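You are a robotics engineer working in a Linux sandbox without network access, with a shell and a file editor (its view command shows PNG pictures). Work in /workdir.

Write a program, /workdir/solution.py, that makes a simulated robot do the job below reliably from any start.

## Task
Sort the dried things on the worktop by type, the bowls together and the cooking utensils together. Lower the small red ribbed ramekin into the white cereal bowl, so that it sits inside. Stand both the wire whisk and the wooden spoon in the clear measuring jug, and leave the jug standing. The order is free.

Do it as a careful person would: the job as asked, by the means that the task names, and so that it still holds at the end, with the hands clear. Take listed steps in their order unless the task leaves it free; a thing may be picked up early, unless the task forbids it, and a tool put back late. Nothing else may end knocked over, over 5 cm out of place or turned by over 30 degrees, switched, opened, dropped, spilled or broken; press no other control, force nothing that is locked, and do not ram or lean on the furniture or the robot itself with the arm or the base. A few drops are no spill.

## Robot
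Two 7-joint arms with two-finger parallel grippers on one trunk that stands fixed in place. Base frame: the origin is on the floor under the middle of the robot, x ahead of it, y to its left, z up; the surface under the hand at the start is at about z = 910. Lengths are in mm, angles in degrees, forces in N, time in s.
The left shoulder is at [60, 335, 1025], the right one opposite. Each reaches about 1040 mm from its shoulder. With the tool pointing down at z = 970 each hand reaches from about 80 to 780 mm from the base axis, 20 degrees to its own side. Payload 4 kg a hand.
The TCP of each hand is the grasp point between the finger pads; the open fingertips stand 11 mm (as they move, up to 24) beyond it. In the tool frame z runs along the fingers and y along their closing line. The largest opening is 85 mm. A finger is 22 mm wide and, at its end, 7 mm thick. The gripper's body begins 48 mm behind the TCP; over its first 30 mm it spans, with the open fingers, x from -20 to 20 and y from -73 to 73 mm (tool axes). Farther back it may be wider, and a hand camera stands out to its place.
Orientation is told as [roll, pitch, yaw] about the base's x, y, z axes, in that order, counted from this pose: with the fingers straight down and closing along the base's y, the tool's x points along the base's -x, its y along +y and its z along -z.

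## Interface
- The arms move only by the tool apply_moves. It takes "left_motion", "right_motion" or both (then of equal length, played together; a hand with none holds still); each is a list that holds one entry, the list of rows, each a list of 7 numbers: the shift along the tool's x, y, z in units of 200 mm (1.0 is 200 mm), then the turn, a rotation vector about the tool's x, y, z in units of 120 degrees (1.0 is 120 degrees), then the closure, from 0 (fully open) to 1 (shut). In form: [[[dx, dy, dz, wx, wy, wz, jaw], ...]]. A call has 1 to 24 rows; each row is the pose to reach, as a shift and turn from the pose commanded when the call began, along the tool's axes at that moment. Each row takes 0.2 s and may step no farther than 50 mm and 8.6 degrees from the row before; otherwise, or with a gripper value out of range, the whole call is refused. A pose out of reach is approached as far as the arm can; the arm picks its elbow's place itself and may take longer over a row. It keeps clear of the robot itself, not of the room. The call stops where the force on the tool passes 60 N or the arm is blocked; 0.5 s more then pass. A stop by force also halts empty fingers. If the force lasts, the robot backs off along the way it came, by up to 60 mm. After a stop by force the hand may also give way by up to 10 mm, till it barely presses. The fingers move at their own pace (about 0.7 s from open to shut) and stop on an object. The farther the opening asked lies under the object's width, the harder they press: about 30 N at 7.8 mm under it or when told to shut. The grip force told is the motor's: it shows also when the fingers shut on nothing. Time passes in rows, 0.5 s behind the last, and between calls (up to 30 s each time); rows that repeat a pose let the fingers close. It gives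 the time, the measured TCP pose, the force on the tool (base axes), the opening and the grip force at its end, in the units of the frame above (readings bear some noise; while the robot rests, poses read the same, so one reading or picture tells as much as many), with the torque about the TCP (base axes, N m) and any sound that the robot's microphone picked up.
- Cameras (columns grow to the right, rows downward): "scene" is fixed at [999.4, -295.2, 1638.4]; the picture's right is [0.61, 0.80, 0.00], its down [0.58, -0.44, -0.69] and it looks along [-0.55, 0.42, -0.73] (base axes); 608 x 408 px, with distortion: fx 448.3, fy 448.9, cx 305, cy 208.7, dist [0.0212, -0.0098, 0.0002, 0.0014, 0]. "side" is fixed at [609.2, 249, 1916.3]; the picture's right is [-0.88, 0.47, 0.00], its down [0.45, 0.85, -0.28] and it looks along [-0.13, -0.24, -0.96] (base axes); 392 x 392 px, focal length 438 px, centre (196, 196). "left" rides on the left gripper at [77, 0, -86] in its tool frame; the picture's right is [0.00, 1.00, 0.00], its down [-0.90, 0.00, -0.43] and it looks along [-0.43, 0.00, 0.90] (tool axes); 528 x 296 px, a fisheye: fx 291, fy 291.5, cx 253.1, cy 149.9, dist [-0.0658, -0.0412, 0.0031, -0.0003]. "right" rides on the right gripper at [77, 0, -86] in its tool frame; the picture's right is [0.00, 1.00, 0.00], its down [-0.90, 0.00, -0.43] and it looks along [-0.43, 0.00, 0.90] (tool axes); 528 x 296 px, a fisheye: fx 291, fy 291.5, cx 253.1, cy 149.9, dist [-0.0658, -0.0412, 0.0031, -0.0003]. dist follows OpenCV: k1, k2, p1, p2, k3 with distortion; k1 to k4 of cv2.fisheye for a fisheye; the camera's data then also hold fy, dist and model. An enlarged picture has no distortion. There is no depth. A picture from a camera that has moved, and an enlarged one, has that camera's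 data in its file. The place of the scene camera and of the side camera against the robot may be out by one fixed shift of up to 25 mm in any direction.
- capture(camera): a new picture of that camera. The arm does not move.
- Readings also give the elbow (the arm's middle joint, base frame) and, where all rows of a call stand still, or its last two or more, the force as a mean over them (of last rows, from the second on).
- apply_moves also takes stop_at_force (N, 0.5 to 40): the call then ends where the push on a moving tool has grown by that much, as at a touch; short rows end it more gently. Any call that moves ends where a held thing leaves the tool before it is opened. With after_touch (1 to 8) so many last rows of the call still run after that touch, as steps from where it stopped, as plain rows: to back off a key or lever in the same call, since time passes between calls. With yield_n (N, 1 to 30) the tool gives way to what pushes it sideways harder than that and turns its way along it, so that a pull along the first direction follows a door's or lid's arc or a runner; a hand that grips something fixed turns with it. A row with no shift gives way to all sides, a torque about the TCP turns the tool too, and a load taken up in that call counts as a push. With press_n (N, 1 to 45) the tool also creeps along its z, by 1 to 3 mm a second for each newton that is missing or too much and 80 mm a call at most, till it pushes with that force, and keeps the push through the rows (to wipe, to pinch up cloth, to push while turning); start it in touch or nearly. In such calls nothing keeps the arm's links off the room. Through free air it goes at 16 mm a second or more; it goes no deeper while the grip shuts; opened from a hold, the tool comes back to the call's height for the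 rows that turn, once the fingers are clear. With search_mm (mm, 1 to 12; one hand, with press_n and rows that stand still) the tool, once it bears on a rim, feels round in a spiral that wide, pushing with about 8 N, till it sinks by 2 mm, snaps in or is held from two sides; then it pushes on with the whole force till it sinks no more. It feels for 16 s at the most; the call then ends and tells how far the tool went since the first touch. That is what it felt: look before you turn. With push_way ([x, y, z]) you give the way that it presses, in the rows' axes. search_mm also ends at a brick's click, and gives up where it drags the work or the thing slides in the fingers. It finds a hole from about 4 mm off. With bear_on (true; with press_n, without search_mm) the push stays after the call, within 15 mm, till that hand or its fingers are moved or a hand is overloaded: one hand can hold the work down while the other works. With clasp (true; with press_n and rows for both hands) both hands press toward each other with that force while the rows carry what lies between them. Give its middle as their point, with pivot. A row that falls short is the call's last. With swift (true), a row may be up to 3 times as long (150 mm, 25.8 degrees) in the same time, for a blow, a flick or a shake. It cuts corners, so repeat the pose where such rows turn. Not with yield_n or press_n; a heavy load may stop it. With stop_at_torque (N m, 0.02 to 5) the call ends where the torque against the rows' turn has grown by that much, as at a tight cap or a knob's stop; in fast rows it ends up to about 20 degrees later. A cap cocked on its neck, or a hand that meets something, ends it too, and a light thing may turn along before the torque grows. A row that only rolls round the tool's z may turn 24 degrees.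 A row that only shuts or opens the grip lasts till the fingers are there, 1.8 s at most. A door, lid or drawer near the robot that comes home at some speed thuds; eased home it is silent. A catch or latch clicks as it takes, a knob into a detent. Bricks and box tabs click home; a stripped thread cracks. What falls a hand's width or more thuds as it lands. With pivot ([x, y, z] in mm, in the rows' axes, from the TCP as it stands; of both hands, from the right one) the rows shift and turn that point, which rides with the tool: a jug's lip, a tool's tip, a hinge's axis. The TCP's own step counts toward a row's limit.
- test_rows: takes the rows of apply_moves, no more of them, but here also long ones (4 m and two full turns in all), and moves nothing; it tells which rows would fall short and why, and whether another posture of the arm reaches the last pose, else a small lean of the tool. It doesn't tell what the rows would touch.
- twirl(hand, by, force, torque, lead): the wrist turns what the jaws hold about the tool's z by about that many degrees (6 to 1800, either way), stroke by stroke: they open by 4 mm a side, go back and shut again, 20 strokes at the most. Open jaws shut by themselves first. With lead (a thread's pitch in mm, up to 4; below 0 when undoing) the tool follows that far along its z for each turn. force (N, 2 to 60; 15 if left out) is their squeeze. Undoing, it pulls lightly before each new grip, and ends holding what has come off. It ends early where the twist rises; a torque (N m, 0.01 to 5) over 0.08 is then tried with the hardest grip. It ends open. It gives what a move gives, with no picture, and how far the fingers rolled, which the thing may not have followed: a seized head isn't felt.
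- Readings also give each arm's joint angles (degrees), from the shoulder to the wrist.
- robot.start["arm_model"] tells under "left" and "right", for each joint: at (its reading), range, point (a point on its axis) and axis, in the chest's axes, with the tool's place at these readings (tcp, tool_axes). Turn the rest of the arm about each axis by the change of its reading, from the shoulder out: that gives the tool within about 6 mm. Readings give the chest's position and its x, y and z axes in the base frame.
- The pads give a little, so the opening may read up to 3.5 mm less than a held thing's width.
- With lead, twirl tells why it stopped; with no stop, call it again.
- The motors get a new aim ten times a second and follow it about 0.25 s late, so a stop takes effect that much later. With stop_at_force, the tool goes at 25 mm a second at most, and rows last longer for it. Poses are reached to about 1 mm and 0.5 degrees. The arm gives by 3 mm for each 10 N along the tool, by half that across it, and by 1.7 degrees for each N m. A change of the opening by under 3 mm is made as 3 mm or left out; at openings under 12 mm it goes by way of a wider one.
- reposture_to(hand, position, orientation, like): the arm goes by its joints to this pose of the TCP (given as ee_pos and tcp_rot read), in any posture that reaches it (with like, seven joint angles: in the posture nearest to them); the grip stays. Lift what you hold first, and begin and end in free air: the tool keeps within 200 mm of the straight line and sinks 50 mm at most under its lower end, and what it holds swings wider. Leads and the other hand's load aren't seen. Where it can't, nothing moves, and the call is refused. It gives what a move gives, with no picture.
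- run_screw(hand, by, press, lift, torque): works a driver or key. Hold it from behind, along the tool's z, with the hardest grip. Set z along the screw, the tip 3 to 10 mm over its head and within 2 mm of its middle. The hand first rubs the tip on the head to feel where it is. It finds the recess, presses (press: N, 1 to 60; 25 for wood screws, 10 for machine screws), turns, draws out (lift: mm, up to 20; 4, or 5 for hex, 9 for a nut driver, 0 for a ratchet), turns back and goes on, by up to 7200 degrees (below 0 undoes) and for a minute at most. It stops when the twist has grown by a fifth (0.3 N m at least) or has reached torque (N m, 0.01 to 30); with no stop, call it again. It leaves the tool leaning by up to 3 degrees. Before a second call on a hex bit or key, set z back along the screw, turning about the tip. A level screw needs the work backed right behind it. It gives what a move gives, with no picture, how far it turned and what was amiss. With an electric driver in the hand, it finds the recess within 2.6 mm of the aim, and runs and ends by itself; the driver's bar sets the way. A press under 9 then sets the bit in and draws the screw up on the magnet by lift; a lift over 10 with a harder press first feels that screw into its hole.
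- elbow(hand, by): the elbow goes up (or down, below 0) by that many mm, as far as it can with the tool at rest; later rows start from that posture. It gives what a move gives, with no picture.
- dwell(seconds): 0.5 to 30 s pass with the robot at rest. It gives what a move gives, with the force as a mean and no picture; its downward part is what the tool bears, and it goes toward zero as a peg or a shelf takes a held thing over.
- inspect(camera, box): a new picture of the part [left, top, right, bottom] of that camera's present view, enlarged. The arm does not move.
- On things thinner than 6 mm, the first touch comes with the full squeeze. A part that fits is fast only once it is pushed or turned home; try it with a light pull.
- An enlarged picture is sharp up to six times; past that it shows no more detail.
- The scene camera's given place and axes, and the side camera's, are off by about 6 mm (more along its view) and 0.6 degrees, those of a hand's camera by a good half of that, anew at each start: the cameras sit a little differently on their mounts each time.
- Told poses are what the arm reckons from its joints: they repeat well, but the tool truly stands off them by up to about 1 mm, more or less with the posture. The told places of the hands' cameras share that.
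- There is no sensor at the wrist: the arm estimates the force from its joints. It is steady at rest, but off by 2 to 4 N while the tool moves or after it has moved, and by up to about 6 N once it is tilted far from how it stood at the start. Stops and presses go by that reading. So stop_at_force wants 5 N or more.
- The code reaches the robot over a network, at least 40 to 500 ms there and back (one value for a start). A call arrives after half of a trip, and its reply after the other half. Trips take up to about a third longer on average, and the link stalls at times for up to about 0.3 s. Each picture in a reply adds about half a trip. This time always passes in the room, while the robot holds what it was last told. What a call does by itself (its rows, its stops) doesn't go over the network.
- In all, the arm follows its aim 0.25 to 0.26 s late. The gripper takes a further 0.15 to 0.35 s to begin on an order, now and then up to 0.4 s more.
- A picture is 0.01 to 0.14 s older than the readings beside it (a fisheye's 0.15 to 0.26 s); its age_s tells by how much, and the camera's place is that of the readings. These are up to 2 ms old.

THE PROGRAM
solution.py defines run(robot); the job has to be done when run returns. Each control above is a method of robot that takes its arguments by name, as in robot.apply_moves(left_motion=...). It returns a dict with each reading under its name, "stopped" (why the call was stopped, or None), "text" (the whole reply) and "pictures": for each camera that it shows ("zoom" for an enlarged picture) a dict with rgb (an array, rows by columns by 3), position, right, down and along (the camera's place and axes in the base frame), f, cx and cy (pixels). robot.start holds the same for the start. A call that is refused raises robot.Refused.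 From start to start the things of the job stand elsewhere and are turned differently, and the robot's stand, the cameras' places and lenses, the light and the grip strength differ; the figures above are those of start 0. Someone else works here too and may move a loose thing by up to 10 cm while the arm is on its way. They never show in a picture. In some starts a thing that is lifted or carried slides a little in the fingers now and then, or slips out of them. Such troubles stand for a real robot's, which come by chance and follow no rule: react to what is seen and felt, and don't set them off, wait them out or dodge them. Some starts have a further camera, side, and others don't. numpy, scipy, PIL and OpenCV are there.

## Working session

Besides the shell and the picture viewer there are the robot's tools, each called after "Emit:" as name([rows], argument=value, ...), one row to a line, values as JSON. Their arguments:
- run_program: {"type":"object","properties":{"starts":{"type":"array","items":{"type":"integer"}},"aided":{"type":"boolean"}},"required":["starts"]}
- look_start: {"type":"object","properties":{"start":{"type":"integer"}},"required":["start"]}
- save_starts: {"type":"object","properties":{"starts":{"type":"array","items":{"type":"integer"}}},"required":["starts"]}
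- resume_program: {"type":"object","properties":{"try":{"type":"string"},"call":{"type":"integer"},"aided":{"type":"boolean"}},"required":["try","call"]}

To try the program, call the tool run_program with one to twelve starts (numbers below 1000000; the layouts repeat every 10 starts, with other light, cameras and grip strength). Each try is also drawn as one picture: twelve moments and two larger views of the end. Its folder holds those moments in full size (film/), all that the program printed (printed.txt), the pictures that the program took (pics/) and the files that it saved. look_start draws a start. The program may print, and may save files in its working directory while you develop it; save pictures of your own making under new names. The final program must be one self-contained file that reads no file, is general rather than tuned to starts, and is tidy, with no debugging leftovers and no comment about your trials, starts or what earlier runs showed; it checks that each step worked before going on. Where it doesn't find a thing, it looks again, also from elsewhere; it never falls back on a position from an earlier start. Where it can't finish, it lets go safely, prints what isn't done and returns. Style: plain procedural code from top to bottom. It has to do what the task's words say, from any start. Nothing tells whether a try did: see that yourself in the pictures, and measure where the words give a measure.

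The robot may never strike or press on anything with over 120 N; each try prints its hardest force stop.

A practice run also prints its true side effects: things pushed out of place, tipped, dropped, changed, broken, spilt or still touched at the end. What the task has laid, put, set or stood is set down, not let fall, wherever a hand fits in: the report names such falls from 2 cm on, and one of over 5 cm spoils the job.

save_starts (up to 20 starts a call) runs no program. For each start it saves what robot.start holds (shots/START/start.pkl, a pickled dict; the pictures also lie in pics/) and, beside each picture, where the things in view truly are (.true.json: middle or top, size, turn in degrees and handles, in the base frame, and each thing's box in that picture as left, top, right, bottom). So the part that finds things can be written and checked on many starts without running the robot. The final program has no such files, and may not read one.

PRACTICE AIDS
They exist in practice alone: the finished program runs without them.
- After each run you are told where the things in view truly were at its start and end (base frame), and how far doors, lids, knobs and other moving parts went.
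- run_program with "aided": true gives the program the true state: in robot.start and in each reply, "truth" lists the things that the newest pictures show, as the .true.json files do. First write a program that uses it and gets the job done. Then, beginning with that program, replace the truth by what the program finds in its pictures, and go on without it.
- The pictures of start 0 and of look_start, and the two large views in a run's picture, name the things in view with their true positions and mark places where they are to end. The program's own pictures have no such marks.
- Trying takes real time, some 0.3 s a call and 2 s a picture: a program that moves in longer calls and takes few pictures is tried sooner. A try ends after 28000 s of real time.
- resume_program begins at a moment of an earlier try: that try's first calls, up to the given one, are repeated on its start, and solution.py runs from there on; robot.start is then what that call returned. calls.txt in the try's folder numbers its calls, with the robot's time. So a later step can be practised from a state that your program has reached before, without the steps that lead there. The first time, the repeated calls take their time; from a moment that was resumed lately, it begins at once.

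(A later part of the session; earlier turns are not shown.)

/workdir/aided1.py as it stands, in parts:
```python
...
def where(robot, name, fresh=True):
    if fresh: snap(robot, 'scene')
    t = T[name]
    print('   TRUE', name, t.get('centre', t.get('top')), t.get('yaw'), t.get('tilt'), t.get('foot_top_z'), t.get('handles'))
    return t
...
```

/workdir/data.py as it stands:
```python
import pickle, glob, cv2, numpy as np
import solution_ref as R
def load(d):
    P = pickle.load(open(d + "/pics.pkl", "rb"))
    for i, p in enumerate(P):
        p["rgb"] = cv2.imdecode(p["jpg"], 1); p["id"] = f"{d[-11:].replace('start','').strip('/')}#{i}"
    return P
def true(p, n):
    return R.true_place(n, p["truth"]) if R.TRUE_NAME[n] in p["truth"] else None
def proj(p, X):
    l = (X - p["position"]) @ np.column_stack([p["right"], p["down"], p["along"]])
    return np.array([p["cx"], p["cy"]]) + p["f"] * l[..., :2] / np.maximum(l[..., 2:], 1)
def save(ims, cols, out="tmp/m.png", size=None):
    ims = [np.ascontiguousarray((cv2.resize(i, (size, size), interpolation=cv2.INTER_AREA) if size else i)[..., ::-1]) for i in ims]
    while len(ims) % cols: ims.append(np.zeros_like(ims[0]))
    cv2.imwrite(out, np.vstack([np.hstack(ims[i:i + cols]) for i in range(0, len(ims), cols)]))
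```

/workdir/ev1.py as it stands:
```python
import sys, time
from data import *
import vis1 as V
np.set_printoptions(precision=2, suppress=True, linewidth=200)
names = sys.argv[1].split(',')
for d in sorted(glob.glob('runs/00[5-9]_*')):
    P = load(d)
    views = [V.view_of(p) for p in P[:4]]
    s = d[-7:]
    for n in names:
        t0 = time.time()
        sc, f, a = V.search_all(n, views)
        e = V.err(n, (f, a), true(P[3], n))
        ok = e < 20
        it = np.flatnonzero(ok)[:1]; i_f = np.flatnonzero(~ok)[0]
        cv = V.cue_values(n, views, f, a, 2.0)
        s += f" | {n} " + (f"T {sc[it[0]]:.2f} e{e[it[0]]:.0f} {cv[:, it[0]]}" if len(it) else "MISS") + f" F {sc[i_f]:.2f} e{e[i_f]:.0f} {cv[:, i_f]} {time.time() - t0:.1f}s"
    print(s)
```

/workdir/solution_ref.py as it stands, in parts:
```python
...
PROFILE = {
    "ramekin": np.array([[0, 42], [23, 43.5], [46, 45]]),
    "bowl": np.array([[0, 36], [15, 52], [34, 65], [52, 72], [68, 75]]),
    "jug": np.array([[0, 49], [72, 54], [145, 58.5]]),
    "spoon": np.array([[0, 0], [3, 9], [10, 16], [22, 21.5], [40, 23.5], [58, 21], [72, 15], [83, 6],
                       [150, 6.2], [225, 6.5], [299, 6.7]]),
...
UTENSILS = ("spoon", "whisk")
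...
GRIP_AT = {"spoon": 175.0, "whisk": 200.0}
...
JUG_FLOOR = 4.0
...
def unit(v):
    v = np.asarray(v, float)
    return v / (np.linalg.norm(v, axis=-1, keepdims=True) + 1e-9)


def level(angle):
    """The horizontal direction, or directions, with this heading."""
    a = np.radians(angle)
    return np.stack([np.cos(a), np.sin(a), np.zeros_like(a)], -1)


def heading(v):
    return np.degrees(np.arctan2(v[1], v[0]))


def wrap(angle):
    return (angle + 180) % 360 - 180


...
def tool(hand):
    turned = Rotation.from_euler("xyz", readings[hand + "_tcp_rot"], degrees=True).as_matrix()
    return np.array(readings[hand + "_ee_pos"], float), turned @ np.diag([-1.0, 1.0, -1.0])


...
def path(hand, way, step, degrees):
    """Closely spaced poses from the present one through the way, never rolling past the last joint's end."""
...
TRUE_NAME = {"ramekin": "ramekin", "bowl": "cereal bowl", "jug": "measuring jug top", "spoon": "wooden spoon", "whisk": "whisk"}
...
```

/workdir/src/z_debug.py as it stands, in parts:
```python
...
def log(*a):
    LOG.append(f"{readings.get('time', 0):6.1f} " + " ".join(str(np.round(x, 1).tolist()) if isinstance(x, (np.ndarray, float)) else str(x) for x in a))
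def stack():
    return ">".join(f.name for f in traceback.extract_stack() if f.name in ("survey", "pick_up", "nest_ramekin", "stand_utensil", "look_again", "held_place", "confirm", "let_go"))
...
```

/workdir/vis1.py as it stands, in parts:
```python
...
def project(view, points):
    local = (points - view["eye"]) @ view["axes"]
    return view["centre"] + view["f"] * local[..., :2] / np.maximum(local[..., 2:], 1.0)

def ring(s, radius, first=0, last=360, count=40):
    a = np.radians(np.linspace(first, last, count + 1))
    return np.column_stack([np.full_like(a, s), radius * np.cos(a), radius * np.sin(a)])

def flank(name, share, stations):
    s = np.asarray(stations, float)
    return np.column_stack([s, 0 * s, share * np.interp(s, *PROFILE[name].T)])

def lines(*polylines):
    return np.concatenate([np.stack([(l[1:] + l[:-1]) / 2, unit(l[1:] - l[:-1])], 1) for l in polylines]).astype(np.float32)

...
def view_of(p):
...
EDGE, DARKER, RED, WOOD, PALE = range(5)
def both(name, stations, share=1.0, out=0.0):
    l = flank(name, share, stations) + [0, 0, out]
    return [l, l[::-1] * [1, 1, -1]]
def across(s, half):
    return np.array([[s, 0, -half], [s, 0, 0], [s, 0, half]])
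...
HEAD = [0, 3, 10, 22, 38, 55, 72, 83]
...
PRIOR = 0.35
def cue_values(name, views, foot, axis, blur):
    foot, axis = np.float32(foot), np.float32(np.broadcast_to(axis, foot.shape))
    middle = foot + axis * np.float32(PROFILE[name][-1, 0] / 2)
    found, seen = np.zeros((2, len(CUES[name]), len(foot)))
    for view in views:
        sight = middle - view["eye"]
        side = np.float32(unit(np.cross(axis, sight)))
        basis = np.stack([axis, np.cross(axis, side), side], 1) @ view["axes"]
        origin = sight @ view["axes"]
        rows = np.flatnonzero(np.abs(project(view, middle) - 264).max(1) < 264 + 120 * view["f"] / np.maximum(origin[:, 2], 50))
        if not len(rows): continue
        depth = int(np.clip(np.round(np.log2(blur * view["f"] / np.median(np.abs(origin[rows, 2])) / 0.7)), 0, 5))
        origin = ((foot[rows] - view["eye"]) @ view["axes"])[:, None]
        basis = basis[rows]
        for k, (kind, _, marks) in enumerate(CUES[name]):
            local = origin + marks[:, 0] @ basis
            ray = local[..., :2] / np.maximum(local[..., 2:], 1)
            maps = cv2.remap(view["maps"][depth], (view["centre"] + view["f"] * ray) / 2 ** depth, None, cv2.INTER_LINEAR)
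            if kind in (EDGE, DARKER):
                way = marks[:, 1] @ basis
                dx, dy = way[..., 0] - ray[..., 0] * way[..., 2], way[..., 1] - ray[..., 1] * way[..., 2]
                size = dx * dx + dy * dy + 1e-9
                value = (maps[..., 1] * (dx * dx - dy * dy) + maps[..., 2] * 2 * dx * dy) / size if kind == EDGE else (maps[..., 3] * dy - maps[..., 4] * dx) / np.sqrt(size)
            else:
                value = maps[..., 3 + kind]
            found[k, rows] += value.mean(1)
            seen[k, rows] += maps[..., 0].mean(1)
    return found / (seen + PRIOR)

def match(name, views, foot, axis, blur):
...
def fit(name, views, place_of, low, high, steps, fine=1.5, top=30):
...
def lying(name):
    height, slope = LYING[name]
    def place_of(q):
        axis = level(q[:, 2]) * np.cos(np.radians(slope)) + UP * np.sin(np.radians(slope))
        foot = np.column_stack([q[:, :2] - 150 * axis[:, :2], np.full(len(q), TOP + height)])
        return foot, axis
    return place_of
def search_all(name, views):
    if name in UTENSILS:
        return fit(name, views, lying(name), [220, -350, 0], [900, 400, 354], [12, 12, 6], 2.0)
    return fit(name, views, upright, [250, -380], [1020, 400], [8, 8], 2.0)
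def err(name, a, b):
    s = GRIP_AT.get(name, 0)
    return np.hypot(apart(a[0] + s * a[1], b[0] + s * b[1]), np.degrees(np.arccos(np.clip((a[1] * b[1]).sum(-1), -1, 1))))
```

```bash
cd /workdir && python3 ev1.py spoon; python3 ev1.py whisk
```

```text
start10 | spoon T 1.04 e1 [0.65 0.75 0.8  0.  ] F 0.69 e185 [0.15 0.51 0.8  0.17] 2.7s
_start4 | spoon T 1.10 e3 [0.68 0.79 0.85 0.  ] F 0.79 e186 [0.15 0.67 0.85 0.21] 2.6s
start11 | spoon T 1.08 e3 [0.66 0.77 0.87 0.  ] F 0.82 e186 [0.3  0.57 0.87 0.15] 2.8s
start13 | spoon T 1.09 e7 [0.61 0.81 0.88 0.02] F 0.79 e187 [0.24 0.56 0.88 0.16] 2.6s
start14 | spoon T 1.09 e4 [0.7  0.78 0.84 0.  ] F 0.78 e185 [0.18 0.62 0.84 0.18] 2.5s
start15 | spoon T 0.92 e4 [0.54 0.71 0.72 0.06] F 0.68 e183 [0.22 0.55 0.7  0.26] 2.3s
start16 | spoon T 0.93 e3 [0.52 0.66 0.82 0.15] F 0.63 e179 [0.02 0.62 0.71 0.28] 2.5s
start17 | spoon T 1.12 e1 [0.66 0.8  0.91 0.  ] F 0.78 e182 [0.21 0.65 0.84 0.34] 2.4s
start18 | spoon T 1.05 e3 [0.61 0.77 0.84 0.  ] F 0.76 e186 [0.32 0.51 0.81 0.19] 2.5s
start19 | spoon T 1.04 e2 [0.63 0.78 0.8  0.03] F 0.79 e183 [0.32 0.59 0.78 0.19] 2.6s
start20 | spoon T 1.07 e5 [0.65 0.76 0.87 0.  ] F 0.73 e186 [0.19 0.51 0.87 0.2 ] 2.8s
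start21 | spoon T 0.85 e1 [0.58 0.72 0.52 0.01] F 0.66 e182 [0.32 0.57 0.53 0.14] 2.5s
start22 | spoon T 1.07 e6 [0.63 0.76 0.87 0.01] F 0.81 e184 [0.26 0.6  0.85 0.13] 2.3s
_start6 | spoon T 1.03 e4 [0.66 0.7  0.85 0.06] F 0.67 e181 [-0.02  0.75  0.67  0.2 ] 2.3s
start10 | whisk T 0.58 e4 [ 0.49  0.47  0.   -0.03] F 0.48 e278 [ 0.59  0.32  0.07 -0.09] 2.7s
_start4 | whisk T 0.67 e4 [ 0.54  0.58  0.   -0.  ] F 0.47 e557 [ 0.48  0.33  0.   -0.05] 2.8s
start11 | whisk T 0.66 e6 [0.56 0.56 0.   0.02] F 0.49 e518 [0.46 0.38 0.   0.02] 3.1s
start13 | whisk T 0.60 e5 [0.56 0.47 0.   0.01] F 0.56 e226 [ 0.65  0.35  0.02 -0.15] 3.3s
start14 | whisk T 0.70 e2 [0.59 0.58 0.   0.  ] F 0.55 e348 [ 0.65  0.4   0.11 -0.03] 3.3s
start15 | whisk T 0.59 e3 [0.57 0.44 0.   0.02] F 0.52 e516 [0.41 0.45 0.   0.01] 2.8s
start16 | whisk T 0.63 e3 [0.53 0.54 0.   0.02] F 0.47 e218 [ 0.48  0.33  0.   -0.01] 3.8s
start17 | whisk T 0.60 e3 [0.51 0.51 0.   0.03] F 0.49 e205 [0.43 0.44 0.   0.07] 2.9s
start18 | whisk T 0.57 e5 [0.48 0.48 0.   0.01] F 0.47 e463 [ 0.37  0.4   0.   -0.  ] 3.7s
start19 | whisk T 0.60 e7 [ 0.47  0.52  0.01 -0.01] F 0.56 e315 [ 0.67  0.32  0.   -0.04] 3.3s
start20 | whisk T 0.60 e4 [0.52 0.51 0.   0.03] F 0.50 e234 [ 0.56  0.36  0.06 -0.07] 2.6s
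start21 | whisk T 0.59 e7 [ 0.58  0.43  0.   -0.04] F 0.52 e161 [0.61 0.33 0.   0.02] 3.4s
start22 | whisk T 0.55 e8 [0.45 0.48 0.   0.02] F 0.52 e447 [ 0.62  0.35  0.07 -0.06] 3.0s
_start6 | whisk T 0.61 e5 [ 0.47  0.53  0.   -0.01] F 0.44 e201 [0.37 0.4  0.   0.04] 3.5s
```

```bash
cd /workdir && cat >> vis1.py <<'EOF'

def mirrored(l):
    return l[::-1] * [1, 1, -1]
def F(name, stations, share=1.0, out=0.0):
    return flank(name, share, stations) + [0, 0, out]
span = np.linspace
JL, JF, JR = flank("jug", -1, span(135, 0, 13)), ring(0, 49, -90, 90, 14), flank("jug", 1, span(0, 135, 13))
BAL = [10, 22, 38, 55, 80, 105, 130, 161]
CUES = {
 "ramekin": [(EDGE, 1, lines(ring(45, 44, count=28))), (RED, 1, lines(ring(42, 44, count=14))), (RED, -1, lines(ring(46, 18, count=5)))],
 "bowl": [(EDGE, 1, lines(ring(67, 74, 0, 180, 20))), (EDGE, 1, lines(ring(67, 74, 180, 360, 20))), (PALE, 1, lines(ring(68, 62, count=8)))],
 "jug": [(EDGE, 1, lines(JL)), (EDGE, 1, lines(JF)), (EDGE, 1, lines(JR)), (DARKER, 1, lines(JL, JF, JR)), (EDGE, 0.4, lines(ring(144, 58, count=20))), (PALE, 1.5, lines(ring(0, 35, count=4), ring(0, 62, -80, 80, 4)))],
 "spoon": [(EDGE, 1, lines(*both("spoon", HEAD))), (EDGE, 1, lines(*both("spoon", span(83, 299, 8)))), (WOOD, 0.7, lines(flank("spoon", 0, span(0, 299, 10)), *both("spoon", [15, 40, 65], 0.6))),
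           (WOOD, -0.4, lines(*both("spoon", span(85, 299, 4), out=11), across(-9, 8), across(308, 8)))],
 "whisk": [(EDGE, 1, lines(*both("whisk", span(171, 279, 6)), across(279, 7))), (EDGE, 1, lines(*both("whisk", [0, 3, 10, 22, 38]))), (EDGE, 1.5, lines(*both("whisk", [38, 65, 95, 130, 161]), *both("whisk", [15, 45, 80, 120, 161], 0.45))),
           (WOOD, -1, lines(flank("whisk", 0, span(0, 279, 6)))), (EDGE, -2, lines(*both("whisk", span(60, 279, 5), out=16), flank("whisk", 0, [-40, -25, -10]), flank("whisk", 0, [300, 315, 330])))],
}
def match(name, views, foot, axis, blur):
    w = np.array([c[1] for c in CUES[name]])[:, None]
    axis = np.broadcast_to(axis, foot.shape)
    out = []
    for i in range(0, len(foot), 8000):
        v = np.maximum(cue_values(name, views, foot[i:i + 8000], axis[i:i + 8000], blur), 0)
        out.append(np.exp((np.abs(w) * np.log(np.where(w > 0, v + 0.05, 1.0 - v))).sum(0) / w[w > 0].sum()))
    return np.concatenate(out)
EOF
cat > ev1.py <<'EOF'
import sys, time
from data import *
import vis1 as V
np.set_printoptions(precision=2, suppress=True, linewidth=200)
names = sys.argv[1].split(',')
rows = {n: [] for n in names}
for d in sorted(glob.glob(sys.argv[2] if len(sys.argv) > 2 else 'runs/00[5-9]_*')):
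    P = load(d)
    S = [p for p in P if p['tag'] == 'survey']
    sets = [S[k:k + 4] for k in range(0, len(S), 4)]
    for S in (sets if len(sets) < 4 else sets[:2] + sets[-1:]):
        views = [V.view_of(p) for p in S]
        for n in names:
            t = true(S[3], n)
            if n in V.UTENSILS and t[1][2] > .5 or n == "ramekin" and t[0][2] > 915: t = (t[0] + 5000, t[1])
            t0 = time.time()
            sc, f, a = V.search_all(n, views)
            e = V.err(n, (f, a), t)
            ok = e < 20
            it = np.flatnonzero(ok)[:1]; i_f = np.flatnonzero(e > 30)[0]
            cv = V.cue_values(n, views, f, a, 2.0)
            rows[n].append((sc[it[0]] if len(it) else (np.nan if t[0][0] > 3000 else 0), sc[i_f], e[it[0]] if len(it) else np.nan, S[0]['id'], cv[:, it[0]] if len(it) else None, cv[:, i_f], np.round(f[i_f]), e[i_f]))
for n, R in rows.items():
    T = np.array([r[0] for r in R]); Fa = np.array([r[1] for r in R])
    print(n, len(R), 'true', np.nanpercentile(T, [0, 10, 50, 100]), 'false', np.percentile(Fa, [0, 50, 90, 100]), 'min ratio', np.nanmin(T / Fa), 'err', np.nanpercentile([r[2] for r in R], [50, 90, 100]))
    for k in np.argsort(T)[:2]: print('   lowT', R[k][3], f"{R[k][0]:.2f}", R[k][4])
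    for k in np.argsort(-Fa)[:3]: print('   highF', R[k][3], f"{R[k][1]:.2f}", R[k][5], R[k][6], int(R[k][7]))
EOF
(python3 ev1.py ramekin,bowl,jug,spoon > tmp/o1 & python3 ev1.py whisk > tmp/o2; wait); cat tmp/o1 tmp/o2
```

```text
ramekin 30 true [0.54 0.55 0.63 0.74] false [0.23 0.56 0.62 0.64] min ratio 1.829375810990099 err [2.91 4.77 8.06]
   lowT 006_21#0 0.54 [0.63 0.39 0.  ]
   lowT 006_6#0 0.55 [0.71 0.34 0.  ]
   highF 006_11#31 0.64 [0.7 0.5 0. ] [690.  87. 910.] 7063
   highF 006_14#31 0.63 [0.66 0.51 0.  ] [689. 118. 910.] 7066
   highF 006_15#25 0.63 [0.61 0.54 0.  ] [751. 128. 910.] 7073
bowl 30 true [0.51 0.55 0.66 0.86] false [0.39 0.43 0.45 0.5 ] min ratio 1.1702247341363143 err [ 4.12  7.25 11.4 ]
   lowT 006_19#28 0.51 [0.46 0.67 0.32]
   lowT 006_22#28 0.53 [0.69 0.61 0.26]
   highF 006_11#31 0.50 [0.48 0.28 0.68] [712.  72. 910.] 31
   highF 006_21#42 0.45 [0.24 0.35 0.76] [ 854. -306.  910.] 424
   highF 006_15#0 0.45 [0.36 0.31 0.59] [588. 310. 910.] 246
jug 30 true [0.46 0.48 0.57 0.65] false [0.33 0.41 0.48 0.5 ] min ratio 0.9545111544468207 err [3.08 7.02 9.06]
   lowT 006_22#0 0.46 [0.28 0.29 0.54 0.37 0.08 0.87]
   lowT 006_22#28 0.47 [ 0.32  0.41  0.44  0.46 -0.05  0.87]
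   highF 006_15#25 0.50 [0.45 0.35 0.46 0.4  0.23 0.68] [740. 114. 910.] 199
   highF 006_14#31 0.50 [0.33 0.41 0.48 0.49 0.26 0.59] [669. 120. 910.] 266
   highF 006_11#31 0.49 [0.39 0.5  0.3  0.46 0.15 0.69] [675.  92. 910.] 253
spoon 30 true [0.68 0.69 0.78 0.82] false [0.37 0.45 0.5  0.52] min ratio 1.4858020281691602 err [3.34 5.42 7.05]
   lowT 006_16#0 0.68 [0.53 0.68 0.8  0.17]
   lowT 006_21#0 0.69 [0.58 0.72 0.63 0.01]
   highF 006_19#0 0.52 [0.32 0.59 0.65 0.19] [286. -11. 917.] 182
   highF 006_18#0 0.51 [0.36 0.6  0.49 0.14] [424. -54. 917.] 179
   highF 006_11#0 0.51 [0.3  0.6  0.6  0.12] [288. -64. 917.] 185
whisk 30 true [0.5  0.51 0.54 0.62] false [0.38 0.42 0.46 0.48] min ratio 1.1013103881482762 err [ 4.33 11.43 12.99]
   lowT 005_10#0 0.50 [0.43 0.44 0.47 0.   0.01]
   lowT 006_20#0 0.51 [0.49 0.35 0.54 0.   0.02]
   highF 006_21#13 0.48 [ 0.31  0.61  0.57  0.33 -0.01] [570. -60. 940.] 118
   highF 006_21#0 0.48 [0.4  0.51 0.53 0.23 0.08] [578. -64. 940.] 111
   highF 006_19#0 0.47 [ 0.39  0.49  0.61  0.46 -0.02] [586. -26. 940.] 247
```

```bash
cd /workdir && cat >> vis1.py <<'EOF'
CUES["whisk"][3] = (WOOD, -3, CUES["whisk"][3][2])
def search_near(name, views, near):
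    foot, axis = near
    if name in UTENSILS:
        c = foot + 150 * axis; h = heading(axis)
        return fit(name, views, lying(name), [c[0] - 112, c[1] - 112, h - 32], [c[0] + 112, c[1] + 112, h + 32], [8, 8, 4], 1.2)
    return fit(name, views, upright, foot[:2] - 114, foot[:2] + 114, [6, 6], 1.2)
EOF
cat > ev2.py <<'EOF'
import sys, time
from data import *
import vis1 as V
np.set_printoptions(precision=2, suppress=True, linewidth=200)
names = sys.argv[1].split(',')
rows = {}
for d in sorted(glob.glob(sys.argv[2] if len(sys.argv) > 2 else 'runs/00[6-9]_*')):
    for p in load(d):
        n = p['name']
        if not p['tag'].endswith('look_again') or n not in names: continue
        t = true(p, n); h = p['hand']
        views = [V.view_of(p)]
        sc, f, a = V.search_near(n, views, p['places'][n])
        e = V.err(n, (f, a), t)
        z = p['readings'][h + '_ee_pos'][2]
        stage = 'w' if n in ('jug', 'bowl') else 'hi' if z > 1040 else 'mid' if z > (990 if n == 'ramekin' else 960) else 'lo'
        it = np.flatnonzero(e < 12)[:1]; i_f = np.flatnonzero(e > 15)[0]
        cv = V.cue_values(n, views, f, a, 1.2)
        dv = (f[0] + a[0] * V.GRIP_AT.get(n, 0) - t[0] - t[1] * V.GRIP_AT.get(n, 0))
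        if n in V.UTENSILS: dv = np.array([dv @ t[1], dv @ np.cross(V.UP, t[1]), V.wrap(V.heading(a[0]) - V.heading(t[1]))])
        rows.setdefault((n, stage), []).append((sc[it[0]] if len(it) else 0, sc[i_f], e[0], p['id'], cv[:, it[0]] if len(it) else None, cv[:, i_f], np.round(f[i_f] - t[0]), e[i_f], dv, V.TRUE_NAME[n] in p['now']))
for n, R in sorted(rows.items()):
    T = np.array([r[0] for r in R]); Fa = np.array([r[1] for r in R]); D = np.array([r[8] for r in R])
    print(n, len(R), 'true', np.percentile(T, [0, 10, 50, 100]), 'false', np.percentile(Fa, [50, 90, 100]), 'min ratio', f"{np.min(T / Fa):.2f}", 'err', np.percentile([r[2] for r in R], [50, 90, 100]), 'med', np.median(D, 0), 'mad', np.median(np.abs(D - np.median(D, 0)), 0))
    for k in np.argsort(T / Fa)[:2]: print('   low', R[k][3], f"T {R[k][0]:.2f}", R[k][4], f"F {R[k][1]:.2f}", R[k][5], R[k][6], R[k][9])
EOF
(python3 ev2.py ramekin,jug,spoon > tmp/o1 & python3 ev2.py whisk > tmp/o2; wait); cat tmp/o1 tmp/o2
```

```text
('jug', 'w') 54 true [0.51 0.53 0.57 0.63] false [0.37 0.45 0.51] min ratio 1.09 err [ 5.46  7.65 10.42] med [0.   0.75 0.  ] mad [3.75 3.   0.  ]
   low 006_16#25 T 0.55 [0.65 0.43 0.54 0.44 0.09 0.73] F 0.51 [0.65 0.24 0.51 0.37 0.19 0.74] [ 22. -31.   0.] True
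   low 006_16#27 T 0.56 [0.67 0.43 0.54 0.44 0.12 0.73] F 0.51 [0.64 0.26 0.54 0.36 0.14 0.74] [ 23. -32.   0.] True
('ramekin', 'hi') 16 true [0.48 0.52 0.59 0.71] false [0.19 0.23 0.28] min ratio 1.93 err [3.22 6.2  7.5 ] med [-0.38  0.38  0.  ] mad [1.88 2.25 0.  ]
   low 006_16#4 T 0.54 [0.68 0.35 0.  ] F 0.28 [0.22 0.23 0.  ] [-122.  -57.    0.] True
   low 006_22#4 T 0.53 [0.65 0.36 0.  ] F 0.26 [0.21 0.21 0.  ] [-59. -62.   0.] True
('ramekin', 'lo') 12 true [0.4  0.44 0.51 0.56] false [0.22 0.24 0.25] min ratio 1.74 err [3.75 6.31 6.91] med [ 0.75 -0.38  0.  ] mad [1.88 2.62 0.  ]
   low 006_22#6 T 0.44 [0.53 0.29 0.  ] F 0.25 [0.18 0.23 0.  ] [-85.  26.   0.] True
   low 006_16#6 T 0.47 [0.47 0.37 0.  ] F 0.23 [0.18 0.18 0.  ] [ 64. -63.   0.] True
('ramekin', 'mid') 21 true [0.   0.43 0.51 0.6 ] false [0.2  0.27 0.51] min ratio 0.00 err [ 4.37  6.41 49.81] med [0.75 1.5  0.  ] mad [1.5 3.  0. ]
   low 006_20#5 T 0.00 None F 0.47 [0.55 0.32 0.  ] [-47.  16.   0.] True
   low 006_18#5 T 0.09 [-0.09  0.11  0.05] F 0.51 [0.59 0.36 0.  ] [ 7. 38.  0.] True
('spoon', 'hi') 15 true [0.   0.55 0.6  0.68] false [0.35 0.39 0.4 ] min ratio 0.00 err [ 4.38  8.08 14.  ] med [-3.    0.24 -0.5 ] mad [1.32 1.24 0.5 ]
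   low 006_16#10 T 0.00 None F 0.31 [0.13 0.42 0.32 0.12] [-79.  13.   1.] True
   low 006_19#10 T 0.56 [0.38 0.56 0.72 0.07] F 0.38 [0.22 0.45 0.41 0.15] [-91.  20.   1.] True
('spoon', 'lo') 14 true [0.   0.   0.18 0.42] false [0.29 0.43 0.44] min ratio 0.00 err [11.39 20.3  23.08] med [11.23 -0.23  0.  ] mad [2.2  1.43 0.5 ]
   low 006_11#15 T 0.00 None F 0.28 [0.24 0.21 0.24 0.  ] [-77.  25.   1.] True
   low 006_13#12 T 0.00 None F 0.41 [0.24 0.45 0.44 0.  ] [23. -3.  1.] True
('spoon', 'mid') 16 true [0.   0.48 0.54 0.58] false [0.34 0.37 0.4 ] min ratio 0.00 err [ 4.03  8.14 13.82] med [-0.49 -0.05 -0.5 ] mad [3.51 1.86 0.  ]
   low 006_14#11 T 0.00 None F 0.40 [0.15 0.55 0.56 0.  ] [37.  0.  1.] True
   low 006_14#12 T 0.47 [0.28 0.55 0.5  0.  ] F 0.34 [0.17 0.4  0.35 0.  ] [-89.  32.   1.] True
('whisk', 'hi') 20 true [0.43 0.48 0.5  0.54] false [0.29 0.32 0.33] min ratio 1.33 err [5.65 8.18 8.93] med [-2.42  2.21  0.75] mad [4.47 1.37 0.75]
   low 006_20#23 T 0.43 [0.41 0.3  0.49 0.   0.11] F 0.32 [0.34 0.13 0.39 0.   0.04] [42.  4. -0.] True
   low 006_16#20 T 0.49 [0.53 0.31 0.53 0.   0.04] F 0.33 [ 0.16  0.4   0.32  0.   -0.01] [-113.  -44.   -0.] True
('whisk', 'lo') 17 true [0.2  0.2  0.21 0.23] false [0.22 0.23 0.26] min ratio 0.89 err [ 38.03 110.66 111.92] med [37.9   2.28  0.  ] mad [47.02  3.45  2.  ]
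   low 006_17#54 T 0.23 [0.49 0.   0.31 0.   0.02] F 0.26 [0.12 0.16 0.34 0.   0.01] [-108.  -16.   -0.] True
   low 006_21#35 T 0.20 [0.39 0.   0.3  0.03 0.06] F 0.22 [ 0.07  0.14  0.33  0.   -0.02] [-111.  -22.   -0.] True
('whisk', 'mid') 19 true [0.2  0.24 0.27 0.29] false [0.33 0.35 0.38] min ratio 0.68 err [ 42.51  74.35 118.86] med [41.91  4.6   2.5 ] mad [5.99 4.73 3.5 ]
   low 006_16#22 T 0.26 [0.52 0.   0.47 0.   0.08] F 0.38 [0.36 0.23 0.45 0.   0.08] [-44.  -1.  -0.] True
   low 006_22#20 T 0.25 [0.44 0.   0.43 0.   0.02] F 0.33 [ 0.28  0.25  0.3   0.   -0.02] [ 45. -14.  -0.] True
```

```bash
cd /workdir && python3 - <<'EOF'
s=open('vis1.py').read()
s=s.replace("    return found / (seen + PRIOR)\n","    return (found / (seen + 1e-3), seen) if both_ else found / (seen + 1e-3)\n").replace("def cue_values(name, views, foot, axis, blur):","def cue_values(name, views, foot, axis, blur, both_=False):")
s+='''
DOUBT, LOW = 0.12, 0.1
def match(name, views, foot, axis, blur):
    w = np.array([c[1] for c in CUES[name]])[:, None]
    axis = np.broadcast_to(axis, foot.shape)
    out = []
    for i in range(0, len(foot), 8000):
        v, seen = cue_values(name, views, foot[i:i + 8000], axis[i:i + 8000], blur, True)
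        v = np.clip(v, 0, 0.95)
        weight = np.abs(w) * seen
        doubt = DOUBT * w[w > 0].sum()
        total = (weight * np.log(np.where(w > 0, v + 0.05, 1.0 - v))).sum(0) + doubt * np.log(LOW)
        out.append(np.exp(total / ((weight * (w > 0)).sum(0) + doubt)))
    return np.concatenate(out)
CUES["jug"] = [(EDGE, 1, lines(JL)), (EDGE, 1, lines(JF)), (EDGE, 1, lines(JR)), (DARKER, 0.7, lines(JL, JR)), (DARKER, 1, lines(JF)), (EDGE, 0.4, lines(ring(144, 58, count=20))), (PALE, 1.5, lines(ring(0, 35, count=4), ring(0, 62, -80, 80, 4)))]
'''
open('vis1.py','w').write(s)
e=open('ev2.py').read()
e=e.replace("        it = np.flatnonzero(e < 12)","        if stage == 'lo': continue\n        it = np.flatnonzero(e < 15)")
open('ev2.py','w').write(e)
EOF
(python3 ev2.py ramekin,jug,spoon > tmp/o1 & python3 ev2.py whisk > tmp/o2; wait); cat tmp/o1 tmp/o2
```

```text
('jug', 'w') 54 true [0.54 0.57 0.6  0.66] false [0.39 0.45 0.52] min ratio 1.12 err [ 5.46  7.65 10.42] med [0.  1.5 0. ] mad [3.38 2.88 0.  ]
   low 006_16#25 T 0.58 [0.87 0.58 0.73 0.53 0.68 0.13 0.98] F 0.52 [0.83 0.35 0.73 0.47 0.41 0.25 1.  ] [ 22. -32.   0.] True
   low 006_16#27 T 0.59 [0.9  0.59 0.72 0.56 0.64 0.16 0.98] F 0.52 [0.86 0.36 0.72 0.52 0.42 0.19 1.  ] [ 23. -32.   0.] True
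('ramekin', 'hi') 16 true [0.52 0.56 0.62 0.74] false [0.23 0.28 0.33] min ratio 1.72 err [3.22 6.43 7.5 ] med [-0.38  0.38  0.  ] mad [1.88 2.25 0.  ]
   low 006_16#4 T 0.57 [0.91 0.47 0.  ] F 0.33 [0.59 0.59 0.  ] [-122.  -57.    0.] True
   low 006_22#4 T 0.57 [0.89 0.49 0.  ] F 0.32 [0.44 0.47 0.  ] [-59. -62.   0.] True
('ramekin', 'mid') 21 true [0.   0.47 0.54 0.63] false [0.26 0.32 0.55] min ratio 0.00 err [ 4.37  6.18 49.81] med [0.75 1.5  0.  ] mad [1.5 3.  0. ]
   low 006_20#5 T 0.00 None F 0.51 [0.79 0.46 0.  ] [-47.  16.   0.] True
   low 006_18#5 T 0.00 None F 0.55 [0.87 0.51 0.  ] [ 7. 38.  0.] True
('spoon', 'hi') 15 true [0.59 0.59 0.63 0.71] false [0.38 0.42 0.42] min ratio 1.50 err [ 4.69 11.12 14.  ] med [-3.    0.24 -0.5 ] mad [1.32 1.76 0.5 ]
   low 006_19#10 T 0.59 [0.51 0.76 0.97 0.1 ] F 0.39 [0.3  0.72 0.59 0.24] [-91.  20.   1.] True
   low 006_17#10 T 0.64 [0.58 0.83 1.   0.  ] F 0.42 [0.42 0.71 0.38 0.  ] [-79.  28.   1.] True
('spoon', 'mid') 16 true [0.51 0.54 0.58 0.62] false [0.45 0.5  0.54] min ratio 0.96 err [ 4.09 10.92 22.09] med [-0.99  0.05 -0.5 ] mad [3.71 1.68 0.5 ]
   low 006_14#12 T 0.51 [0.49 0.91 0.98 0.04] F 0.54 [0.5  0.9  0.98 0.  ] [22. -4.  1.] True
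   low 006_14#11 T 0.54 [0.51 0.89 0.95 0.  ] F 0.47 [-0.44  0.82  0.99  0.  ] [-45.  10.   1.] True
('whisk', 'hi') 20 true [0.46 0.51 0.56 0.62] false [0.37 0.41 0.44] min ratio 1.22 err [6.82 8.14 8.63] med [-3.52  2.4   0.5 ] mad [3.45 1.96 0.5 ]
   low 006_16#20 T 0.54 [0.71 0.44 0.71 0.   0.06] F 0.44 [0.61 0.   0.7  0.   0.15] [ 90. -17.  -0.] True
   low 006_20#23 T 0.46 [0.55 0.41 0.66 0.   0.16] F 0.35 [0.48 0.17 0.53 0.   0.06] [42.  4. -0.] True
('whisk', 'mid') 19 true [0.39 0.46 0.51 0.56] false [0.43 0.46 0.49] min ratio 1.08 err [6.09 7.6  9.02] med [-3.96  0.87  1.  ] mad [2.08 1.69 1.  ]
   low 006_16#22 T 0.50 [0.7  0.   0.7  0.   0.12] F 0.46 [ 0.51  0.    0.62  0.   -0.08] [-26.  -2.  -0.] True
   low 006_11#23 T 0.54 [ 0.71  0.    0.73  0.   -0.  ] F 0.49 [ 0.56  0.    0.66  0.   -0.15] [-29.  12.  -0.] True
```

```bash
cd /workdir && cat >> vis1.py <<'EOF'
def draw(im, view, name, place, colour):
    foot, axis = place
    side = unit(np.cross(axis, foot + axis * PROFILE[name][-1, 0] / 2 - view["eye"]))
    B = np.stack([axis, np.cross(axis, side), side])
    for kind, w, marks in CUES[name]:
        if kind == EDGE and w > 0:
            for u in project(view, foot + marks[:, 0] @ B):
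                cv2.circle(im, (int(u[0] * 4), int(u[1] * 4)), 8, colour, -1, cv2.LINE_AA, 2)
EOF
cat > tmp/v2.py <<'EOF'
import sys; sys.path.insert(0,'/workdir')
from data import *
import vis1 as V
np.set_printoptions(precision=1, suppress=True, linewidth=200)
ims=[]
for d in sorted(glob.glob('runs/006_*')):
    P=load(d); out=[]
    for p in P:
        if p['name']=='jug' and p['tag'].endswith('look_again'):
            v=V.view_of(p); sc,f,a=V.search_near('jug',[v],p['places']['jug']); t=true(p,'jug')
            s=V.level(V.heading(t[0]-v['eye'])); out.append(((f[0]-t[0])@s,(f[0]-t[0])@np.cross(V.UP,s)))
    print(d[-7:],np.array(out)[[0,-1]].ravel())
for d,i in (('16',10),('20',23),('16',25),('14',12),('19',10),('22',19)):
    p=load('runs/006_start'+d)[i]; n=p['name']; v=V.view_of(p); sc,f,a=V.search_near(n,[v],p['places'][n])
    im=p['rgb'].copy(); V.draw(im,v,n,true(p,n),(0,200,0)); V.draw(im,v,n,(f[0],a[0]),(255,0,255)); ims.append(im)
save(ims,3,size=480)
EOF
python3 tmp/v2.py
```

```text
start11 [-0.7  1.5 -0.6  1.5]
start13 [-5.3 -0.2 -6.4 -0.1]
start14 [-0.6  1.6 -0.6  0.5]
start15 [-4.2 -6.4 -4.2 -6.4]
start16 [4.8 2.6 5.3 2.1]
start17 [ 4.6 -2.6  5.2 -3. ]
start18 [-1.6  1.6 -1.1  2.1]
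start19 [ 0.5 -4.8 -0.6 -4.8]
start20 [-8.8  4.3 -9.9  3.4]
start21 [-4.5 -3.  -3.5 -3. ]
start22 [-0.4  5.3 -1.3  4.2]
_start6 [-6.4 -1.  -6.9 -1.6]
```

View /workdir/tmp/m.png

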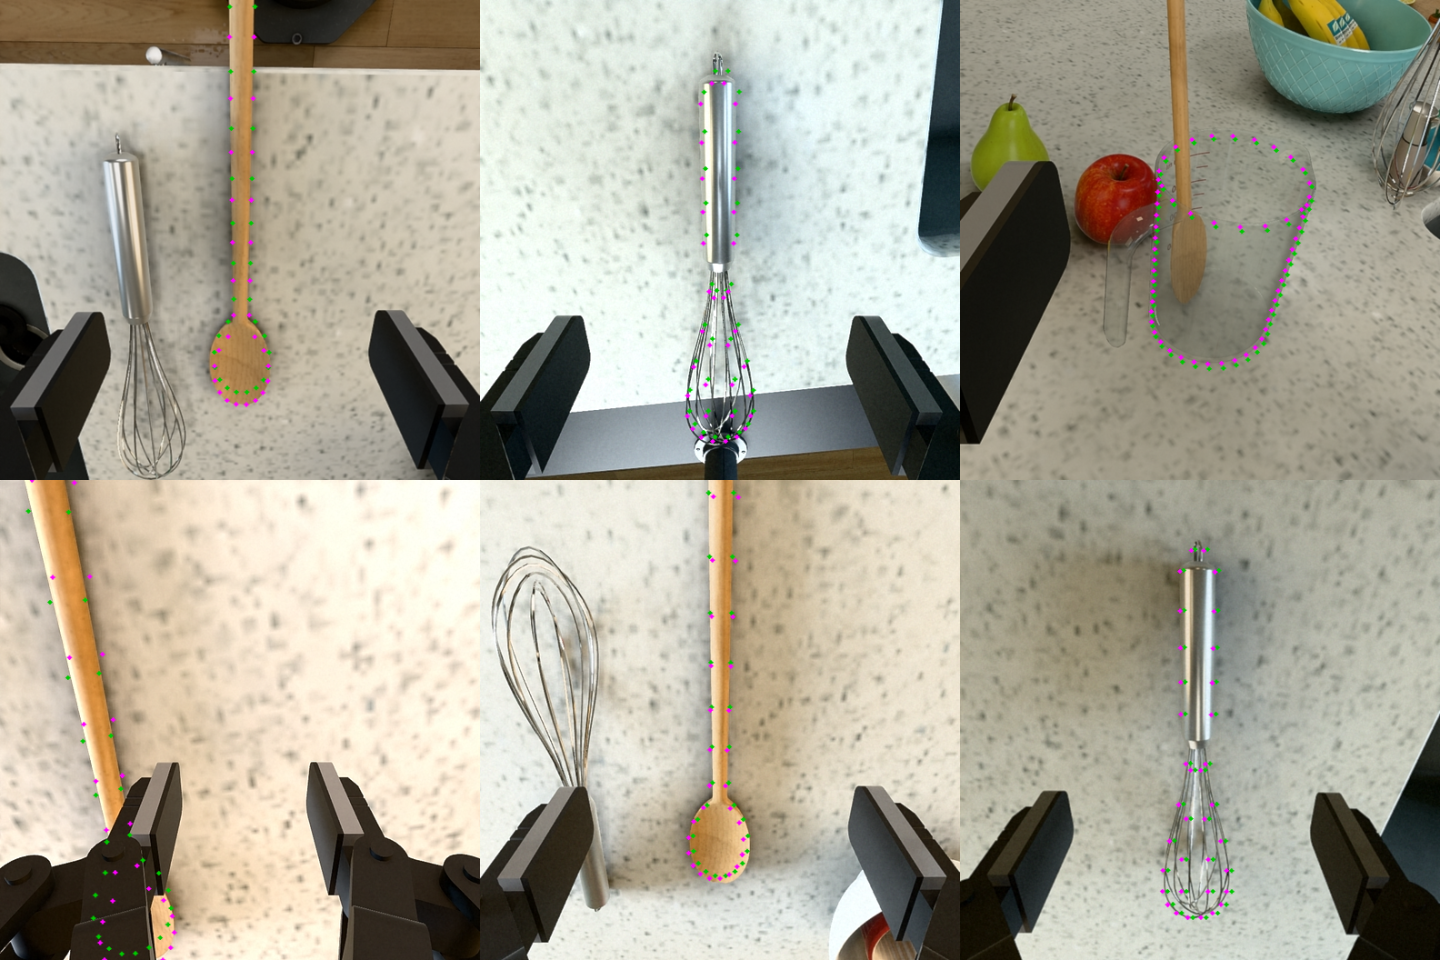

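```bash
cd /workdir && cat >> vis1.py <<'EOF'
def search_held(name, views, hand, held):
    point, axes = tool(hand)
    pinch = np.array([0, 0, 12.0])
    def place_of(q):
        turns = Rotation.from_euler("y", q[:, 2:], degrees=True)
        foot = pinch + turns.apply(held[0] - pinch) + q[:, [0]] * [1, 0, 0] + q[:, [1]] * [0, 0, 1]
        return point + foot @ axes.T, turns.apply(held[1]) @ axes.T
    return fit(name, views, place_of, [-48, -24, -57], [48, 24, 57], [6, 6, 3], 1.5)
def search_standing(name, views, jug):
    def place_of(q):
        foot = jug + np.column_stack([q[:, :2], np.full(len(q), JUG_FLOOR + 1)])
        rim = jug + np.column_stack([q[:, 2:], np.full(len(q), 145)])
        return foot, unit(rim - foot)
    return fit(name, views, place_of, [-40, -40, -56, -56], [40, 40, 56, 56], [8, 8, 8, 8], 2.0)
EOF
cat > ev3.py <<'EOF'
import sys, time
from data import *
import vis1 as V
np.set_printoptions(precision=2, suppress=True, linewidth=200)
rows = {}
mode = sys.argv[1]
def e3(a, b): return np.maximum(np.linalg.norm(a[0] - b[0], axis=-1), np.linalg.norm(a[0] + 280 * a[1] - b[0] - 280 * b[1], axis=-1))
for d in sorted(glob.glob(sys.argv[2] if len(sys.argv) > 2 else 'runs/00[6-9]_*')):
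    P = load(d)
    def add(key, p, n, res, views, t):
        sc, f, a = res; e = e3((f, a), t)
        it = np.flatnonzero(e < 22)[:1]; i_f = np.flatnonzero(e > 30)[0]
        cv = V.cue_values(n, views, f, a, 1.5)
        rows.setdefault(key, []).append((sc[it[0]] if len(it) else 0, sc[i_f], e[0], p['id'], cv[:, it[0]] if len(it) else None, cv[:, i_f], np.round(f[i_f] - t[0]), np.linalg.norm(f[0] - t[0])))
    for i, p in enumerate(P):
        n = p['name']
        if mode == 'held' and p['tag'].endswith('held_place') and n in V.UTENSILS:
            views = [V.view_of(p)]
            add((n, 'held'), p, n, V.search_held(n, views, p['holding'][0], p['held']), views, true(p, n))
        if mode == 'stand':
            if p['tag'] == 'stand_utensil' and P[i - 1]['tag'] == 'stand_utensil': S = P[i - 1:i + 1]; k = 'confirm'
            elif p['tag'] == 'survey' and all(q['tag'] == 'survey' for q in P[max(i - 3, 0):i + 1]) and i >= 3: S = P[i - 3:i + 1]; k = 'survey'
            else: continue
            views = [V.view_of(q) for q in S]
            for n in V.UTENSILS:
                t = true(p, n)
                add((n, k, t[1][2] > .5), p, n, V.search_standing(n, views, true(p, 'jug')[0]), views, t)
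for n, R in sorted(rows.items()):
    T = np.array([r[0] for r in R]); Fa = np.array([r[1] for r in R])
    print(n, len(R), 'true', np.percentile(T, [0, 10, 50, 100]), 'false', np.percentile(Fa, [50, 90, 100]), 'min ratio', f"{np.min(T / Fa):.2f}", 'err', np.percentile([r[2] for r in R], [50, 90, 100]), 'tip', np.percentile([r[7] for r in R], [50, 90, 100]))
    for k in (np.argsort(T / Fa) if T.max() else np.argsort(-Fa))[:2]: print('   low', R[k][3], f"T {R[k][0]:.2f}", R[k][4], f"F {R[k][1]:.2f}", R[k][5], R[k][6])
EOF
(python3 ev3.py held > tmp/o1 & python3 ev3.py stand > tmp/o2; wait); cat tmp/o1 tmp/o2
```

```text
('spoon', 'held') 24 true [0.   0.38 0.42 0.51] false [0.39 0.45 0.47] min ratio 0.00 err [16.55 42.63 52.32] tip [16.26 42.61 51.92]
   low 006_14#16 T 0.00 None F 0.46 [0.38 0.62 0.54 0.02] [-13.  -4.  36.]
   low 006_15#13 T 0.37 [0.26 0.47 0.5  0.02] F 0.47 [0.35 0.8  0.53 0.17] [ -4.  -2. -52.]
('whisk', 'held') 30 true [0.   0.   0.37 0.5 ] false [0.39 0.43 0.44] min ratio 0.00 err [22.32 36.96 45.42] tip [22.32 36.96 45.42]
   low 006_17#35 T 0.00 None F 0.41 [0.42 0.52 0.45 0.04 0.03] [32.  7. -4.]
   low 006_17#24 T 0.00 None F 0.43 [ 0.46  0.54  0.45  0.04 -0.  ] [32.  5. -4.]
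('spoon', 'confirm', np.True_) 23 true [0.38 0.42 0.48 0.58] false [0.34 0.37 0.38] min ratio 1.16 err [ 7.84 11.69 11.78] tip [ 5.61 10.08 11.72]
   low 006_13#27 T 0.42 [0.23 0.76 0.64 0.05] F 0.36 [0.25 0.57 0.41 0.1 ] [-21. -33.   1.]
   low 006_6#37 T 0.38 [0.28 0.71 0.37 0.03] F 0.32 [0.21 0.46 0.26 0.01] [-36.  27.   1.]
('spoon', 'survey', np.False_) 14 true [0. 0. 0. 0.] false [0.21 0.23 0.24] min ratio 0.00 err [537.16 715.56 757.63] tip [280.1  518.47 616.38]
   low 006_14#3 T 0.00 None F 0.24 [0.33 0.39 0.03 0.  ] [ 205. -125.   -1.]
   low 006_22#3 T 0.00 None F 0.23 [0.28 0.61 0.   0.  ] [ 563. -251.   -1.]
('spoon', 'survey', np.True_) 17 true [0.37 0.43 0.52 0.61] false [0.36 0.39 0.43] min ratio 0.86 err [11.1  15.02 35.75] tip [ 5.27  8.71 13.16]
   low 006_6#41 T 0.37 [0.25 0.64 0.35 0.  ] F 0.43 [0.35 0.66 0.42 0.  ] [-4.  1.  1.]
   low 006_15#41 T 0.44 [0.2  0.67 0.69 0.05] F 0.36 [0.33 0.62 0.17 0.04] [ 13. -23.   0.]
('whisk', 'confirm', np.False_) 12 true [0. 0. 0. 0.] false [0.27 0.29 0.3 ] min ratio 0.00 err [537.46 690.66 716.16] tip [262.99 468.36 500.47]
   low 006_19#18 T 0.00 None F 0.30 [ 0.28  0.38  0.4   0.12 -0.11] [470.  51. -25.]
   low 006_16#18 T 0.00 None F 0.29 [ 0.47  0.28  0.41  0.13 -0.07] [235. 255. -25.]
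('whisk', 'confirm', np.True_) 11 true [0.   0.   0.32 0.36] false [0.3  0.33 0.36] min ratio 0.00 err [ 23.34  43.69 120.64] tip [18.82 27.07 43.69]
   low 006_11#30 T 0.00 None F 0.33 [ 0.35  0.34  0.38  0.01 -0.03] [18.  4.  3.]
   low 006_15#37 T 0.00 None F 0.29 [ 0.3   0.28  0.31  0.09 -0.06] [11. 22.  1.]
('whisk', 'survey', np.False_) 20 true [0. 0. 0. 0.] false [0.34 0.39 0.47] min ratio 0.00 err [480.77 661.08 667.09] tip [259.76 418.11 496.75]
   low 006_16#3 T 0.00 None F 0.47 [0.45 0.43 0.54 0.   0.04] [305. 145. -25.]
   low 006_6#3 T 0.00 None F 0.44 [0.4  0.43 0.47 0.   0.03] [307. 146. -25.]
('whisk', 'survey', np.True_) 11 true [0.   0.   0.26 0.37] false [0.36 0.42 0.46] min ratio 0.00 err [111.69 155.71 183.41] tip [38.27 74.21 87.25]
   low 006_15#41 T 0.00 None F 0.33 [ 0.51  0.19  0.36  0.   -0.08] [32. -7.  1.]
   low 006_20#35 T 0.00 None F 0.32 [ 0.45  0.25  0.39  0.   -0.06] [-27.  57.  -1.]
```

```bash
cd /workdir && cat > tmp/v3.py <<'EOF'
import sys; sys.path.insert(0,'/workdir')
from data import *
import vis1 as V
ims=[]
def crop(im,v,pl,half=150):
    u=V.project(v,pl[0]+pl[1]*145).astype(int); u=np.clip(u,half,528-half)
    return cv2.resize(im[u[1]-half:u[1]+half,u[0]-half:u[0]+half],(400,400),interpolation=cv2.INTER_CUBIC)
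for d,i in (('14',16),('15',13),('17',35),('13',22)):
    p=load('runs/006_start'+d)[i]; n=p['name']; v=V.view_of(p); sc,f,a=V.search_held(n,[v],p['holding'][0],p['held'])
    im=p['rgb'].copy(); V.draw(im,v,n,true(p,n),(0,255,0)); V.draw(im,v,n,(f[0],a[0]),(255,0,255)); ims.append(crop(im,v,true(p,n),170))
for d,idx in (('11',(29,30)),('15',(36,37)),('15',(40,41)),('20',(34,35))):
    P=load('runs/006_start'+d); S=[P[i] for i in idx]; vs=[V.view_of(p) for p in S]; n='whisk'
    sc,f,a=V.search_standing(n,vs,true(S[1],'jug')[0])
    for p,v in zip(S,vs):
        im=p['rgb'].copy(); V.draw(im,v,n,true(p,n),(0,255,0)); V.draw(im,v,n,(f[0],a[0]),(255,0,255)); ims.append(crop(im,v,true(p,n),170))
save(ims,4)
EOF
python3 tmp/v3.py
```

```text
(no output)
```

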